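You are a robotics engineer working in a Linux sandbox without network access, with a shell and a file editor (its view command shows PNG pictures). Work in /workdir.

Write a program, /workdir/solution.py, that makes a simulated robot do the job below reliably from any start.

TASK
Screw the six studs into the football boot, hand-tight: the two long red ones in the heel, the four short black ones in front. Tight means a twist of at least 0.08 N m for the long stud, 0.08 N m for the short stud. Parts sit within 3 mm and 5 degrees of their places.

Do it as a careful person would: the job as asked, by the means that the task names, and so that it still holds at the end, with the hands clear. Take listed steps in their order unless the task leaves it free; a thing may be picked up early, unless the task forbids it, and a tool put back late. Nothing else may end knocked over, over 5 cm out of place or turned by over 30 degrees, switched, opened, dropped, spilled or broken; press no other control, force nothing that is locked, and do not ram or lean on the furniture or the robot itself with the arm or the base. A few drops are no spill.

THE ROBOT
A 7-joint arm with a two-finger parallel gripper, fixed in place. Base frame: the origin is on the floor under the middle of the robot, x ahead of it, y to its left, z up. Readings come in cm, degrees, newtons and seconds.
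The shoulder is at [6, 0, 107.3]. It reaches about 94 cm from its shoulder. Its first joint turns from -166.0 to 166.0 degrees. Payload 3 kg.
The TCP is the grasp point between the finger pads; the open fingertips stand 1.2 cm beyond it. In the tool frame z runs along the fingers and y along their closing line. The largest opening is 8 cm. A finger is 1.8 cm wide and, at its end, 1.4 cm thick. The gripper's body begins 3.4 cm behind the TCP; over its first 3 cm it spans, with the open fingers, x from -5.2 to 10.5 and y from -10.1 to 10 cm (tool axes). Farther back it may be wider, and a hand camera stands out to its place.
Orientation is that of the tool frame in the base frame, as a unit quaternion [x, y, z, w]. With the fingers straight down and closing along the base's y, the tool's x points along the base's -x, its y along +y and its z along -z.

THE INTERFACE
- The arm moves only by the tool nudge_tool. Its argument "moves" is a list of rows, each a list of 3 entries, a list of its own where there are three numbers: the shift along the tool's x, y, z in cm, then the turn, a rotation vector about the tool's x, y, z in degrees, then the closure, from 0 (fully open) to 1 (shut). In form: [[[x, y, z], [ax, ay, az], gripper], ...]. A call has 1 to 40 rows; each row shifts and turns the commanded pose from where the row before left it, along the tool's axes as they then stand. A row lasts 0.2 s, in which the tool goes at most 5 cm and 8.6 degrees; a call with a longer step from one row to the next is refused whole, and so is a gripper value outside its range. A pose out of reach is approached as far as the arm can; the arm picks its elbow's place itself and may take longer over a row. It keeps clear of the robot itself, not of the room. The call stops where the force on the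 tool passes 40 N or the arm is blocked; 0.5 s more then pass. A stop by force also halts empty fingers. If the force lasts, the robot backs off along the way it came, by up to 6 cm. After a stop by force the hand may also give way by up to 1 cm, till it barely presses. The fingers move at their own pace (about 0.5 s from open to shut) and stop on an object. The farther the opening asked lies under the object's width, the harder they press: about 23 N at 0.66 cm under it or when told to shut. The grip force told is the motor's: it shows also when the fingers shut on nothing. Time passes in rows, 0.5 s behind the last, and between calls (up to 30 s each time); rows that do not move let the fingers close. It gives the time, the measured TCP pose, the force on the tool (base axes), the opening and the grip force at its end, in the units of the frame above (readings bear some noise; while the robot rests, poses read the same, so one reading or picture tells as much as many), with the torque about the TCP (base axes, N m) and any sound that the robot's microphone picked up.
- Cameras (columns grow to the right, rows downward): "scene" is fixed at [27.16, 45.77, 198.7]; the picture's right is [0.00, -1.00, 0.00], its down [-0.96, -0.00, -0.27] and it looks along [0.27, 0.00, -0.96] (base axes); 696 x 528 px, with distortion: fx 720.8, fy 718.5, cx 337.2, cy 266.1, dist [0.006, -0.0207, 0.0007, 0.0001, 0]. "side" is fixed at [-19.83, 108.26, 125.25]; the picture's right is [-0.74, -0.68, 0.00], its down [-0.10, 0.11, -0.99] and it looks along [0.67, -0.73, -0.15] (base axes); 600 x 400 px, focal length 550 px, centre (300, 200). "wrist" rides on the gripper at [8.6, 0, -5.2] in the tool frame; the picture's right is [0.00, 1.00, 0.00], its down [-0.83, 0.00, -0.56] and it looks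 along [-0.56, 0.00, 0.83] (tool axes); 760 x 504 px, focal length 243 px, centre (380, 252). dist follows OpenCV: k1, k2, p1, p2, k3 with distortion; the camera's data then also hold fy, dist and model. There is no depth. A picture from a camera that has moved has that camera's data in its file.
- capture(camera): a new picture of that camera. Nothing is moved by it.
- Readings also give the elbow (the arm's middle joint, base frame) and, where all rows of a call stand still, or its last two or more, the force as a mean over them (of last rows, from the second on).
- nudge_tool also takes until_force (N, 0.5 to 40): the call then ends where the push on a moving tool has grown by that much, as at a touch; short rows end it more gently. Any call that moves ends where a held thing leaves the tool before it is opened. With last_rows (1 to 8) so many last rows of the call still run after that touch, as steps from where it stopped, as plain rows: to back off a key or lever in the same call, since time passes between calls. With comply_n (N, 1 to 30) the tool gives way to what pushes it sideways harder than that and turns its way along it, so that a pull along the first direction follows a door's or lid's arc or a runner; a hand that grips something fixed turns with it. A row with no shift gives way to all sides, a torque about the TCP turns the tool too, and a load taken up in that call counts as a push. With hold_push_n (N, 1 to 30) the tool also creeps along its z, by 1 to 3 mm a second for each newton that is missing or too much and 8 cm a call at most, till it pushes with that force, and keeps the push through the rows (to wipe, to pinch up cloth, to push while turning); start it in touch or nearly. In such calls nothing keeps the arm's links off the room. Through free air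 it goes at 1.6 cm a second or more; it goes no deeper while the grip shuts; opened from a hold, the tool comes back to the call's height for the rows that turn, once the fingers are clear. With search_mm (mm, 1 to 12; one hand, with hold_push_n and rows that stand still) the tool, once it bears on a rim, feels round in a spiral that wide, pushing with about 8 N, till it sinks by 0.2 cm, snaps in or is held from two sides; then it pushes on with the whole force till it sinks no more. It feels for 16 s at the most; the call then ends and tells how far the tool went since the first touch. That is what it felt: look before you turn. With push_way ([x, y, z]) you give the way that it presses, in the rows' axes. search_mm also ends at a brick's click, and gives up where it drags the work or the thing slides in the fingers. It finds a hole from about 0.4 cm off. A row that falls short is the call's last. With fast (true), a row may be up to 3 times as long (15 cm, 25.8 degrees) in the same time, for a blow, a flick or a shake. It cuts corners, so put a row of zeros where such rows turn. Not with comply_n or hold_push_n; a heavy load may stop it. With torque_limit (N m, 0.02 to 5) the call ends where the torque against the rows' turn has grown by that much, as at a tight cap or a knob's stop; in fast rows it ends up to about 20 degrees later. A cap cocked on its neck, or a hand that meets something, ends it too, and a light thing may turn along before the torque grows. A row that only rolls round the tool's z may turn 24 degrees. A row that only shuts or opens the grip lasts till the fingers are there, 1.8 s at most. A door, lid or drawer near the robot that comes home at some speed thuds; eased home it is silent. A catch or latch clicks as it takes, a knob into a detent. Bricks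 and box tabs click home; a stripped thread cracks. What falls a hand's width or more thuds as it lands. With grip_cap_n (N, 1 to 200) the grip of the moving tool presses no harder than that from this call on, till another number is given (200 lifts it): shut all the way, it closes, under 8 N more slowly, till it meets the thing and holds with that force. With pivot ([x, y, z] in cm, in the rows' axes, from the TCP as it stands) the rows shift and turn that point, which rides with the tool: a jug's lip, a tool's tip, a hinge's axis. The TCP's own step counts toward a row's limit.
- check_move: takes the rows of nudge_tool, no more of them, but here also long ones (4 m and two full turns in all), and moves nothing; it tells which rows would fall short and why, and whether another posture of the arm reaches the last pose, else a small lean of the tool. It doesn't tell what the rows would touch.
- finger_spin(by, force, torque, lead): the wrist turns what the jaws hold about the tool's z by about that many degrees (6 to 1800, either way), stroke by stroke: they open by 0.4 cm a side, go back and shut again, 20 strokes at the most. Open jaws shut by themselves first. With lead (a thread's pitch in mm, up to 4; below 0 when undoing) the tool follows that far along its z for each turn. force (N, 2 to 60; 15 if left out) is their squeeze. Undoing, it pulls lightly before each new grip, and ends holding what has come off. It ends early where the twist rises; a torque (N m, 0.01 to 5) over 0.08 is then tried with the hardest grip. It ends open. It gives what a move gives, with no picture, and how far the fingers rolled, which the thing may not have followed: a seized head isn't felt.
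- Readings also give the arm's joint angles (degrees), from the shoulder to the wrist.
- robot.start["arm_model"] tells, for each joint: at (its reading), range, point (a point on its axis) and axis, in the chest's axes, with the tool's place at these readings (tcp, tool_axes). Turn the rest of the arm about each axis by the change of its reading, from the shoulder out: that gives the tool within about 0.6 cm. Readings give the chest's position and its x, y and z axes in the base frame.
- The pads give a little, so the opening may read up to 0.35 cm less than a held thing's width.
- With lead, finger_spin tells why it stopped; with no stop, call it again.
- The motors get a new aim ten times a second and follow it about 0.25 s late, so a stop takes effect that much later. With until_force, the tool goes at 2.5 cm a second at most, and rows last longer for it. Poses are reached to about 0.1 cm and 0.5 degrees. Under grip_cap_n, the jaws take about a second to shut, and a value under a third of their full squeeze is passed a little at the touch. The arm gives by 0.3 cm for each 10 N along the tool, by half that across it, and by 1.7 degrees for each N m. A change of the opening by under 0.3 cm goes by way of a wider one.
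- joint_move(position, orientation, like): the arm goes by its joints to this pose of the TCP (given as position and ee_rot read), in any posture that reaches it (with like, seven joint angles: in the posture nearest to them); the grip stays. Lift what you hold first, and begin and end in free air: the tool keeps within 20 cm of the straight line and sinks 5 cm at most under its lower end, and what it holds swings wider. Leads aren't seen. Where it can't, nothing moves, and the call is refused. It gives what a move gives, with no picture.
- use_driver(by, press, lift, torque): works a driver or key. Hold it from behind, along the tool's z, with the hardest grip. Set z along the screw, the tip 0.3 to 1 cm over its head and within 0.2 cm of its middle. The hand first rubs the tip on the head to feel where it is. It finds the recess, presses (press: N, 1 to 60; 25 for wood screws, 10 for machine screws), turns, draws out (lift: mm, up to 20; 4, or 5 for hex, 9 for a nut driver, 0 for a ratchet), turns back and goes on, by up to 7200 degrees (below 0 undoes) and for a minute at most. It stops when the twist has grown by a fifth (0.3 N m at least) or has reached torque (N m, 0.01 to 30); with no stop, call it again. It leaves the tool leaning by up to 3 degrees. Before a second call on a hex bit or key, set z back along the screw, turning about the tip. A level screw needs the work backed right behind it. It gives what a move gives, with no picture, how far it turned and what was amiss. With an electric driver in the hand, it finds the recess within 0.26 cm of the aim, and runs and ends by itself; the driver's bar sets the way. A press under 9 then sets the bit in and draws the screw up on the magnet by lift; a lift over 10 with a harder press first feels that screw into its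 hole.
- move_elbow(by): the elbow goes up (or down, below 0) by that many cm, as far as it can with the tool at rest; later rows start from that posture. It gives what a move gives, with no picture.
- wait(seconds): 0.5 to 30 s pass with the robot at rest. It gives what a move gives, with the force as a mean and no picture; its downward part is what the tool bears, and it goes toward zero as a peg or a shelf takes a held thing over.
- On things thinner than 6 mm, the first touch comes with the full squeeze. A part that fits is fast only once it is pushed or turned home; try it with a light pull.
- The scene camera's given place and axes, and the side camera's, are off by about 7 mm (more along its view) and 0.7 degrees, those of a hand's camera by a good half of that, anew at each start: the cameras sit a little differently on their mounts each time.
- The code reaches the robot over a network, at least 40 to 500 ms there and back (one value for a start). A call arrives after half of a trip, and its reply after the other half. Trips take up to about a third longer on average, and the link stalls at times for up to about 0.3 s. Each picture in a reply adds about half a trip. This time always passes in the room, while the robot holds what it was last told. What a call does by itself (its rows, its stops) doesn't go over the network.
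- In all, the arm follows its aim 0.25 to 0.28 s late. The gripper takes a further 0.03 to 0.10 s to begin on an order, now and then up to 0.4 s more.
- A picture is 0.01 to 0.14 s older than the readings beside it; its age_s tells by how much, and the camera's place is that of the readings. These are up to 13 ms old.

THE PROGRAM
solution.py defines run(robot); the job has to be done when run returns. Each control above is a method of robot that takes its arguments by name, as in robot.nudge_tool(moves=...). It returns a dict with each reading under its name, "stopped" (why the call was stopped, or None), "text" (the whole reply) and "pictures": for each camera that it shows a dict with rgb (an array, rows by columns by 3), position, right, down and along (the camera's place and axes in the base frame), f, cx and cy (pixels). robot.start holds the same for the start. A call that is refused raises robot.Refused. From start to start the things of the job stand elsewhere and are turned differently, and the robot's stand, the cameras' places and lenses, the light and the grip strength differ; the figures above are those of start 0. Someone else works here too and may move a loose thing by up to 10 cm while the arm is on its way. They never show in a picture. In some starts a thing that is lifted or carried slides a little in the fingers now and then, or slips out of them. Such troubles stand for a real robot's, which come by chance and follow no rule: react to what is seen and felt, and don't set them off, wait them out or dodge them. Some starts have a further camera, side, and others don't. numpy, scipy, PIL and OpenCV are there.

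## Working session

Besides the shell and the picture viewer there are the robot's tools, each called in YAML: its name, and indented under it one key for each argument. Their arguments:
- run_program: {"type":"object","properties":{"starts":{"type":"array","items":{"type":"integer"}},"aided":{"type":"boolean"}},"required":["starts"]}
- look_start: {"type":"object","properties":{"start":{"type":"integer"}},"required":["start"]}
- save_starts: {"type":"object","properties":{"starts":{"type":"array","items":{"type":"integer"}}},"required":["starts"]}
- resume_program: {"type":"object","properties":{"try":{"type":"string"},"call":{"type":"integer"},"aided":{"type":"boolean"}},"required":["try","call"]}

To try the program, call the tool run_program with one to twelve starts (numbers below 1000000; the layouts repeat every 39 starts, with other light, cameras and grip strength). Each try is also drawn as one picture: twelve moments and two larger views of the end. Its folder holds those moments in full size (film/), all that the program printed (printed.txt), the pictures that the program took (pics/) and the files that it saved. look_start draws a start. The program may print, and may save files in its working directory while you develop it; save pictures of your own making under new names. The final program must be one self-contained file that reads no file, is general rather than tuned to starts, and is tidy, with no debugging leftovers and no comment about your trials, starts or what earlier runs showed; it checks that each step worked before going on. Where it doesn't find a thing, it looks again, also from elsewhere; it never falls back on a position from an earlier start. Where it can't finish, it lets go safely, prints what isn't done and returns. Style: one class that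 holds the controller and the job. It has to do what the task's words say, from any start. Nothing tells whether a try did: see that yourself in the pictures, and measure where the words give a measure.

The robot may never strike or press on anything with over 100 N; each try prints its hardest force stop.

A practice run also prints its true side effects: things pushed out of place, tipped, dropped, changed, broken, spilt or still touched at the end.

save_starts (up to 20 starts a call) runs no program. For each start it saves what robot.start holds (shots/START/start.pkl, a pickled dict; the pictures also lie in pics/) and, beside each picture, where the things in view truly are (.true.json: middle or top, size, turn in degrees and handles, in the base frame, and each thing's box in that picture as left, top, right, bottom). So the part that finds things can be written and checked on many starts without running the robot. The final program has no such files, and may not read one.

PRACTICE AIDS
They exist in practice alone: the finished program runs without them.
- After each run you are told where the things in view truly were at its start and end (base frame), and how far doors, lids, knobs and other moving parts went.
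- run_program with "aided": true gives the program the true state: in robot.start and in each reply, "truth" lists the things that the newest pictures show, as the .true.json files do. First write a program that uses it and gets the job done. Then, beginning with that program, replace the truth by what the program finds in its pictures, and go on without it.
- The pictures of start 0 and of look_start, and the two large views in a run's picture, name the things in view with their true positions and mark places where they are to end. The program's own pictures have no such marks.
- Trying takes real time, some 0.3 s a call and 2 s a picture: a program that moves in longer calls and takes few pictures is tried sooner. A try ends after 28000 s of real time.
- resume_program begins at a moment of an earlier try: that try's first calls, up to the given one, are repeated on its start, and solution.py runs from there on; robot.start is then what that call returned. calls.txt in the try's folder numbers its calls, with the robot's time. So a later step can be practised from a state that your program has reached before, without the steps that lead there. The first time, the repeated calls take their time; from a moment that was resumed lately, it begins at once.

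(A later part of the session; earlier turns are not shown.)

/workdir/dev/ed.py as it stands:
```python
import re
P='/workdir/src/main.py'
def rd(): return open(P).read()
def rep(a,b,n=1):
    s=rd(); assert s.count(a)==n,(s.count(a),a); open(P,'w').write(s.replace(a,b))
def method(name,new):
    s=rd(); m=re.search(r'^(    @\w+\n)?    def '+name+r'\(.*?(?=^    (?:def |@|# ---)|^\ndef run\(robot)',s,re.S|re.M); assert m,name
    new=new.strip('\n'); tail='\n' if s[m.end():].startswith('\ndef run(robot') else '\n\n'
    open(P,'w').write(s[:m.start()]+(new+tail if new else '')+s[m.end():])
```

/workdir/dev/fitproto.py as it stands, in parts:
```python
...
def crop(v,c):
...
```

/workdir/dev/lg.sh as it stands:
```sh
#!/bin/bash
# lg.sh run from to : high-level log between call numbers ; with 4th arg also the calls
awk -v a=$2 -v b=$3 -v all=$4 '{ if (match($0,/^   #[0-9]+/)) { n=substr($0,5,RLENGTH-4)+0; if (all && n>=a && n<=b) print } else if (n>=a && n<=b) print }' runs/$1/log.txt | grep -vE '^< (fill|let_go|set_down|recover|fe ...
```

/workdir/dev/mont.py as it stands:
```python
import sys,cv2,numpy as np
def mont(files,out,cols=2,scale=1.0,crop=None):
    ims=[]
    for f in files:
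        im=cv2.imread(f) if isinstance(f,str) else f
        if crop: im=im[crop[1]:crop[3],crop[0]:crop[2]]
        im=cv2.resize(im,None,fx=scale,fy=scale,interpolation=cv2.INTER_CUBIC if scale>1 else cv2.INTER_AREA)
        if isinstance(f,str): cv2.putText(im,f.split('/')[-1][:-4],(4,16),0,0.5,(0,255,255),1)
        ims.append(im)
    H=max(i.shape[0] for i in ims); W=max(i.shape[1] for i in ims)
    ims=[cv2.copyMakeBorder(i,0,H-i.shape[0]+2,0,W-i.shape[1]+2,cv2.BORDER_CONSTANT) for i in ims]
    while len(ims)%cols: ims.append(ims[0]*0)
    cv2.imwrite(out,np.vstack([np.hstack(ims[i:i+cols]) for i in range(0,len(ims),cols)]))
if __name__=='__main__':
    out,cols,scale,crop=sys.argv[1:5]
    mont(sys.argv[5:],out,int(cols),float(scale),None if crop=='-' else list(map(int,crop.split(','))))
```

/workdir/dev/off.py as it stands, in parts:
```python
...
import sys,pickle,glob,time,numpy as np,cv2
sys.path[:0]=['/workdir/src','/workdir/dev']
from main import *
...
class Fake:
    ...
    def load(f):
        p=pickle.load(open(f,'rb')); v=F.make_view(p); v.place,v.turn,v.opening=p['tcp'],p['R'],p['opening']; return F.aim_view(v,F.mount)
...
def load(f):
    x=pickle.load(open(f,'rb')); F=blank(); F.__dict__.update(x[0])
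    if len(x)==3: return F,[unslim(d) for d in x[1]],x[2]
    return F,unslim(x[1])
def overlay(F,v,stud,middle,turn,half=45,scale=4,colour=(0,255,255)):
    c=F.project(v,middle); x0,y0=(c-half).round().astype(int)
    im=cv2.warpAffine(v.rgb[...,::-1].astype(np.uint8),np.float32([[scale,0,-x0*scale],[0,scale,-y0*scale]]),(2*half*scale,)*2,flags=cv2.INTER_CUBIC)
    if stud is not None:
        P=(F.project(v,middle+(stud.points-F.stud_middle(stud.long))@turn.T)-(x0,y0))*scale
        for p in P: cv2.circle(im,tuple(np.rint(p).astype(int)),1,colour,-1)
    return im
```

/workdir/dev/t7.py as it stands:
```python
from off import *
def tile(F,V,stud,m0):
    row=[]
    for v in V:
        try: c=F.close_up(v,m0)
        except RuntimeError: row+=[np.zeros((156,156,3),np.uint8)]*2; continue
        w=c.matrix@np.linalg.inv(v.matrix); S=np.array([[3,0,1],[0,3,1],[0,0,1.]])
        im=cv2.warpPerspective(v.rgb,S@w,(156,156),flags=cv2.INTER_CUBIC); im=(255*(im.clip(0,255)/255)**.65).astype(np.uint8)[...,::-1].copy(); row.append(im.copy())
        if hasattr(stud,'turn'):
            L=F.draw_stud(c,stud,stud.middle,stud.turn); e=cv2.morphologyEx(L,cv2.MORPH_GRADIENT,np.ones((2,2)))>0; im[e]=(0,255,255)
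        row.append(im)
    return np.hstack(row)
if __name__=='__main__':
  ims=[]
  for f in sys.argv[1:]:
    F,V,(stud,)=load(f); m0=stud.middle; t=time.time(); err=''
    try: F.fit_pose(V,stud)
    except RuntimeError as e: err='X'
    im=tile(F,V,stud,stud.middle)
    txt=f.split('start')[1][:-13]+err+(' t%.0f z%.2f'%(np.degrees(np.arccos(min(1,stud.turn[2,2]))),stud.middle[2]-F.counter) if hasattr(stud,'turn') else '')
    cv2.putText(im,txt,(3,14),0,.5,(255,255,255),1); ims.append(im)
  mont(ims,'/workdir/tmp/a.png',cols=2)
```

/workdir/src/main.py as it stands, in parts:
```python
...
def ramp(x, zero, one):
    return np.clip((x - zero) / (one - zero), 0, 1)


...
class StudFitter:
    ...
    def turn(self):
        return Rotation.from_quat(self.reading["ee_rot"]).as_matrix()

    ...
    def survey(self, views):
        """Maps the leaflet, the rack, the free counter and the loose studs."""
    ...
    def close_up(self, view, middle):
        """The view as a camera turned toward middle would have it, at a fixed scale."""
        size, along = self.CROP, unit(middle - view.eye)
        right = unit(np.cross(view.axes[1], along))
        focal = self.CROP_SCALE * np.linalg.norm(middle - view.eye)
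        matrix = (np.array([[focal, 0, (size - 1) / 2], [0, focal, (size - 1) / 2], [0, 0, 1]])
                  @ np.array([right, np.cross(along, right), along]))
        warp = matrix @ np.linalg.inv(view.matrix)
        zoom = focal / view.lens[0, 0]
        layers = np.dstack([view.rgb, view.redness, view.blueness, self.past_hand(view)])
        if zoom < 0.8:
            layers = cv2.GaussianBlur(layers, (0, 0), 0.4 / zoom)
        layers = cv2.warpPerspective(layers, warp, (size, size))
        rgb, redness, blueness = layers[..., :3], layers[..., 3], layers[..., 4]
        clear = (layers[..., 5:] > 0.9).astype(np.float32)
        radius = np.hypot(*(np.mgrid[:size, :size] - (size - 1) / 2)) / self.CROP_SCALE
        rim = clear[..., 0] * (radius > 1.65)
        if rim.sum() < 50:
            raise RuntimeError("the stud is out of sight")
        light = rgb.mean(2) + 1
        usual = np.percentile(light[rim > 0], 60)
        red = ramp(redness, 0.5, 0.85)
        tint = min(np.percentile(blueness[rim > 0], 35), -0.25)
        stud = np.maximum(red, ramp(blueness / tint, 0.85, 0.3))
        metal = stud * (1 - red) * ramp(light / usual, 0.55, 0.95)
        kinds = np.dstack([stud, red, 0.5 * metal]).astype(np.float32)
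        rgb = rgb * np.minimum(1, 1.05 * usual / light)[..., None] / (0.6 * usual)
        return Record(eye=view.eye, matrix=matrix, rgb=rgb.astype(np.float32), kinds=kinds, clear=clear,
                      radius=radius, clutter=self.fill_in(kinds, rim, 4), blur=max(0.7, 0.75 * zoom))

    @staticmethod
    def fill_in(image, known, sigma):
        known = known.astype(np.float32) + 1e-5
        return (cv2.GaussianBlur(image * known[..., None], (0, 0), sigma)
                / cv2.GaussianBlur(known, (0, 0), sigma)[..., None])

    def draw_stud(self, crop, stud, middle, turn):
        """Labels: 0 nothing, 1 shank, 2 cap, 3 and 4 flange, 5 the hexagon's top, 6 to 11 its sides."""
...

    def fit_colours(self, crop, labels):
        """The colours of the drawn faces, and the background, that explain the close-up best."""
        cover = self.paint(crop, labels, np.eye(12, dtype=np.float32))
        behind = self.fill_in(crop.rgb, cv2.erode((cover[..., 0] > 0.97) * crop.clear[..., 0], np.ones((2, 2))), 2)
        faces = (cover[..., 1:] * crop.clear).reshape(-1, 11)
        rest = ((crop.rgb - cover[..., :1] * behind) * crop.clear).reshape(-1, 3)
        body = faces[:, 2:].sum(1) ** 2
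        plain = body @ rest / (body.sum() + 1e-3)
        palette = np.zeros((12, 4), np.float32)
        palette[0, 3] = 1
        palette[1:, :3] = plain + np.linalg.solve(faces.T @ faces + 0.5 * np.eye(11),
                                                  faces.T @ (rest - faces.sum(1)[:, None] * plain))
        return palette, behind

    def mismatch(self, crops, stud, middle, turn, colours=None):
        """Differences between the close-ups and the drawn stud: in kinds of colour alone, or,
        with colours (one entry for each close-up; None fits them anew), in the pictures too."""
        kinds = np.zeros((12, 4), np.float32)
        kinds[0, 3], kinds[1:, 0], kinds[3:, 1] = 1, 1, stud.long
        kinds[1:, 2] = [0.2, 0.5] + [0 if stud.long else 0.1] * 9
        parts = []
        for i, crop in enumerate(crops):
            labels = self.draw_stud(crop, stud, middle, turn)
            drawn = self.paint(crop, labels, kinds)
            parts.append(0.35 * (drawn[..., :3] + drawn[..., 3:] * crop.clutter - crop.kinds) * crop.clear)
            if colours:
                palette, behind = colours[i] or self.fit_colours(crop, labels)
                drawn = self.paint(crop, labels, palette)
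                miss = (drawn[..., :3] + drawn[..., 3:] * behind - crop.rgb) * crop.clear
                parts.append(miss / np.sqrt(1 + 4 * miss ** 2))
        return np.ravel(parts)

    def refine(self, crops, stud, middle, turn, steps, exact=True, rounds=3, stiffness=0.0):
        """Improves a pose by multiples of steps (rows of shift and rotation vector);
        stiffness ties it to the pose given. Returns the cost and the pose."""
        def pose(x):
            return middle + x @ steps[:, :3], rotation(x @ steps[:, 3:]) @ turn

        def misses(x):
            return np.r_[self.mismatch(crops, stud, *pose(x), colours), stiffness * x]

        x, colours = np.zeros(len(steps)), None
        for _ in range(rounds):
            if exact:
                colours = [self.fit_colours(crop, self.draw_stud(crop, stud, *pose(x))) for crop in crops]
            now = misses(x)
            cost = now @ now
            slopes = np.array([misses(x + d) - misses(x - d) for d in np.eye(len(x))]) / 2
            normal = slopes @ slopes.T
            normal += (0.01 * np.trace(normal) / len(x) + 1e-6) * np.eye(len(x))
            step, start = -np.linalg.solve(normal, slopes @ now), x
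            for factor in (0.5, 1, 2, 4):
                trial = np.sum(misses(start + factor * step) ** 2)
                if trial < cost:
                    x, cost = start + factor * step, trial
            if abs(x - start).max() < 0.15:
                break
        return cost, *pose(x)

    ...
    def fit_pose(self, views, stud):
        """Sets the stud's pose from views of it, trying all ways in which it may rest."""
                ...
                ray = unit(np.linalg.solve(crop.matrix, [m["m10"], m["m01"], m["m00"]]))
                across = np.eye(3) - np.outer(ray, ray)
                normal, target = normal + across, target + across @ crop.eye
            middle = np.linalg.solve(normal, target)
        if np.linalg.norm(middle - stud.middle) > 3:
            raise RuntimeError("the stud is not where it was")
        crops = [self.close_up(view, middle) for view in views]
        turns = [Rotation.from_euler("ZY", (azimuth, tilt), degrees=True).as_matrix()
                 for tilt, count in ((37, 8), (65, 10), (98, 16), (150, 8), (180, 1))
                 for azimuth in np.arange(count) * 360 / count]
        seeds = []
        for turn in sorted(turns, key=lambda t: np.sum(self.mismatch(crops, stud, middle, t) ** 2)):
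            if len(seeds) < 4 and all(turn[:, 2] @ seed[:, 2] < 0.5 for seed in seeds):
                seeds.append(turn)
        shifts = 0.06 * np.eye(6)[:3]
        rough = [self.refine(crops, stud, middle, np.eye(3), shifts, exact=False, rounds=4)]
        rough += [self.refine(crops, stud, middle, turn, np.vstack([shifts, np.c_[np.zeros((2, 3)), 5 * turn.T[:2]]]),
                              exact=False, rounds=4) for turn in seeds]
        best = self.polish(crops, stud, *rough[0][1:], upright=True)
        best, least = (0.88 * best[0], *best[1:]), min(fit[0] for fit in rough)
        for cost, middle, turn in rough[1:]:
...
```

```bash
cd /workdir; python3 - <<'E'
import sys; sys.path.insert(0,'/workdir/dev')
from ed import *
rep('''        metal = stud * (1 - red) * ramp(light / usual, 0.55, 0.95)
        kinds = np.dstack([stud, red, 0.5 * metal]).astype(np.float32)
        rgb = rgb * np.minimum(1, 1.05 * usual / light)[..., None] / (0.6 * usual)
        return Record(eye=view.eye, matrix=matrix, rgb=rgb.astype(np.float32), kinds=kinds, clear=clear,
                      radius=radius, clutter=self.fill_in(kinds, rim, 4), blur=max(0.7, 0.75 * zoom))
''','''        _, patches = cv2.connectedComponents(((stud > 0.5) & (red < 0.5) & (light > usual)).astype(np.uint8))
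        pale = (patches > 0) & np.isin(patches, patches[radius > 1.9])
        clear[cv2.dilate(pale.astype(np.uint8), np.ones((4, 4))) > 0] = 0
        rgb = rgb * np.minimum(1, 1.05 * usual / light)[..., None] / (0.6 * usual)
        core = (stud > 0.8) & (radius < 1.2) & (clear[..., 0] > 0)
        body = np.percentile(rgb.mean(2)[core], 35) if core.any() else 0.6
        metal = stud * (1 - red) * ramp(rgb.mean(2) - body, 0.15, 0.85)
        kinds = np.dstack([stud, red, metal]).astype(np.float32)
        return Record(eye=view.eye, matrix=matrix, rgb=rgb.astype(np.float32), kinds=kinds, clear=clear,
                      body=body, radius=radius, clutter=self.fill_in(kinds, rim * clear[..., 0], 4),
                      blur=max(0.7, 0.75 * zoom))
''')
rep('''    def fit_colours(self, crop, labels):
        """The colours of the drawn faces, and the background, that explain the close-up best."""''','''    def fit_colours(self, crop, stud, labels):
        """The colours of the drawn faces, and the background, that explain the close-up best.
        On a black stud only the shank and the cap may be bright."""''')
rep('''        return palette, behind
''','''        if not stud.long:
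            light = palette[1:, :3].mean(1) - crop.body
            palette[1:, :3] += (light.clip([0.15, 0.5] + [-0.5] * 9, [2, 2] + [0.25] * 9) - light)[:, None]
        return palette, behind
''')
rep("        kinds[1:, 2] = [0.2, 0.5] + [0 if stud.long else 0.1] * 9\n","        kinds[1:3, 2] = (0.4, 0.7) if stud.long else (0.65, 0.9)\n")
rep("self.fit_colours(crop, labels)","self.fit_colours(crop, stud, labels)")
rep("self.fit_colours(crop, self.draw_stud(","self.fit_colours(crop, stud, self.draw_stud(")
rep("for tilt, count in ((37, 8), (65, 10), (98, 16), (150, 8), (180, 1))","for tilt, count in ((36, 10), (68, 12), (100, 18), (126, 12), (152, 8), (180, 1))")
rep("if len(seeds) < 4 and all(turn[:, 2] @ seed[:, 2] < 0.5 for seed in seeds):","if len(seeds) < 4 and all(turn[:, 2] @ seed[:, 2] < 0.7 for seed in seeds):")
E
cat > dev/t9.py <<'E'
from off import *
from t7 import tile
from multiprocessing import Pool
def job(f):
    F,V,(stud,)=load(f); err=''; t=time.time()
    try: F.fit_pose(V,stud)
    except RuntimeError as e: err='X'
    if not hasattr(stud,'turn'): stud.turn=np.eye(3); err='XX'
    tilt=np.degrees(np.arccos(min(1,stud.turn[2,2]))); z=stud.middle[2]-F.counter
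    im=tile(F,V,stud,stud.middle); cv2.putText(im,f.split('start')[1][:-13]+err+' t%.0f z%.2f'%(tilt,z),(3,14),0,.5,(255,255,255),1)
    return Record(f=f,long=stud.long,tilt=tilt,z=z,im=im,err=err,middle=stud.middle,turn=stud.turn,t=time.time()-t)
if __name__=='__main__':
    R=Pool(2).map(job,sorted(glob.glob(sys.argv[1])))
    try: O={r.f:r for r in pickle.load(open('/workdir/tmp/fits.pkl','rb'))}
    except: O={}
    pickle.dump(list({**O,**{r.f:r for r in R}}.values()),open('/workdir/tmp/fits.pkl','wb'))
    print(len(R),'time',np.mean([r.t for r in R]).round(1),'errs',[(r.f[-28:-13],r.err) for r in R if r.err])
    print('rack not upright',[(r.f[-28:-13],round(r.tilt)) for r in R if r.z>1.8 and r.tilt>1])
    print('changed',[(r.f[-28:-13],round(O[r.f].tilt),round(r.tilt)) for r in R if r.f in O and r.turn[:,2]@O[r.f].turn[:,2]<.98])
    low=[r for r in R if (r.z<1.8 or r.z>4) and not r.long]
    for k in range(0,len(low),27): mont([cv2.resize(r.im,None,fx=.8,fy=.8,interpolation=cv2.INTER_AREA) for r in low[k:k+27]],f'/workdir/tmp/a{k//27}.png',cols=3)
    print(len(low))
E
cd dev; time python3 t9.py '/workdir/runs/01[23]*/*fit_pose.pkl'
```

```text
150 time 1.3 errs []
rack not upright [('3_start30/x0410', 98)]
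changed []
48
real	1m45.976s
user	3m21.155s
sys	0m7.142s
```

View /workdir/tmp/a1.png

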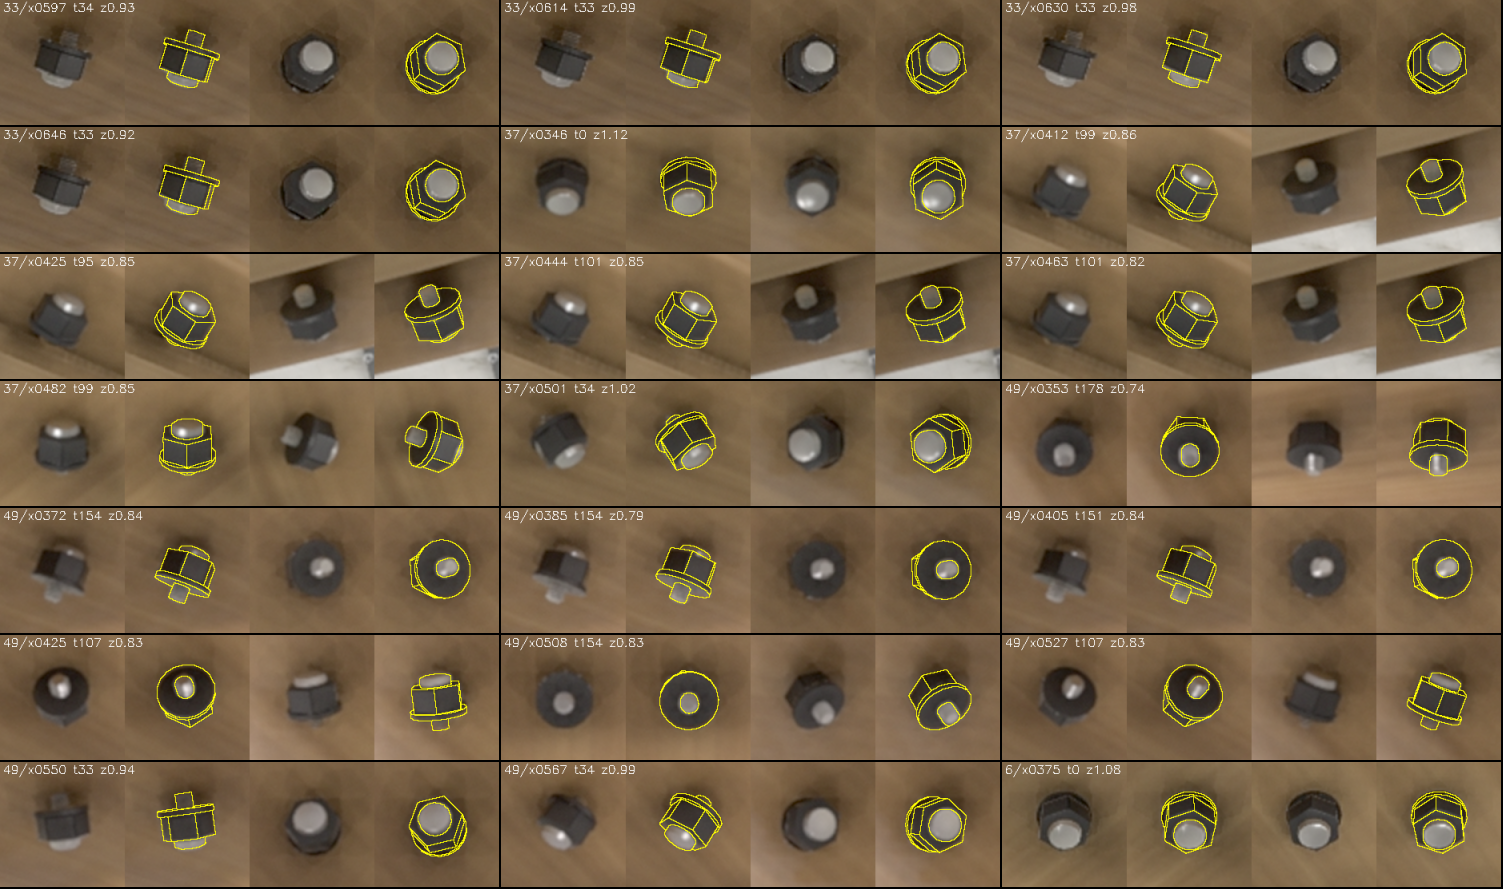

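View /workdir/tmp/a0.png

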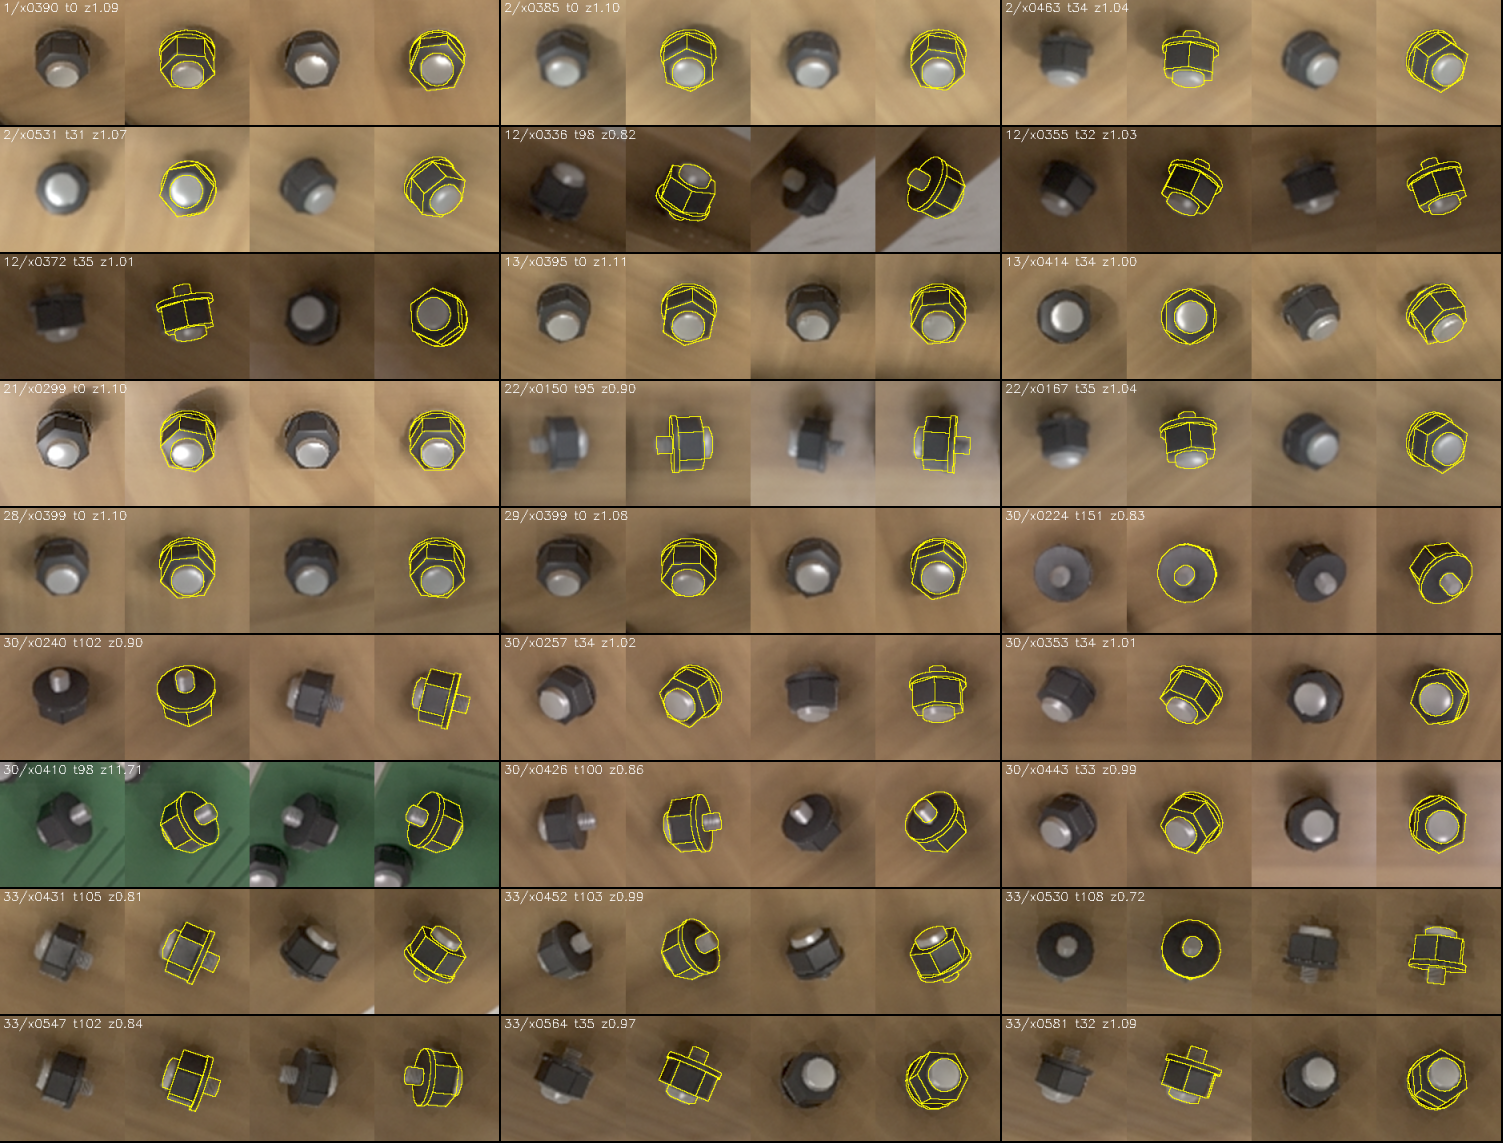

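```bash
cd /workdir; W=190 dev/lg.sh 013_start30 338 415 | uniq | grep -v '^[>!]' | head -14; grep -E '^   #21[01] ' runs/013_start30/log.txt | cut -c1-260; cat > dev/t10.py <<'E'
from off import *
ims=[]
for f in sorted(glob.glob('/workdir/runs/013_start30/*survey.pkl'))[1:4]:
    F,V,_=load(f)
    for v in V[:3]: ims.append(overlay(F,v,None,F.sockets[3],None,half=50,scale=3))
mont(ims,'/workdir/tmp/a.png',cols=3)
E
cd dev; python3 t10.py
```

```text
< start_thread {height: 0.53,flat: 49.77}[68.06,17.51,100.72]
At the far middle socket: there is no room to turn the stud
At the far middle socket: there is no room to turn the stud
< survey [<S [61.73,51.23,90.84] s0.95>,<S [63.64,20.23,101.72] s0.91>] rack [[56.03,22.01,91.54],-88.8] card 16.39
< fit_pose <S [61.72,51.07,90.95] tilt34 az-54 hex-26>
< plan_grip {cost: 1.5,place: [62.05,50.6,91.84],turn: y126 l30,opening: 3.1,direct: True,askew: False} 
< pick_up True [-0.02,0.0,1.07] axis [-0.1,-0.0,-1.0]
< caught True 
< start_thread {height: 0.5,flat: 200.63}[62.38,11.16,100.72]
< best_stroke [0,20.0,290] 
< tighten {height: 0.05,flat: 196.8}[62.41,11.18,100.72]
< look_at_socket {height: 0.09,flat: 131.28} 
The near toe stud is in and tight.
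< fit_pose <S [63.74,20.07,101.69] tilt96 az-20 hex-23>
   #210 t398 nudge r17 {'until': 3.0} p[67.99, 17.05, 103.26] y-20 l44.6 F[-0.5, -0.8, -0.1] M-0.03 o1.57 q3 10 q7 -86 stopped in row 8: the force on the tool passed its limit at 40 N (the readings are from after the stop); the c 
   #211 t399 nudge r13  p[68.73, 16.88, 103.97] y-25 l43.6 F[2.5, -1.3, 3.6] M-0.02 o0.0 q3 10 q7 -88 stopped in row 3: the force on the tool passed its limit at 40 N (the readings are from after the stop); the c 
```

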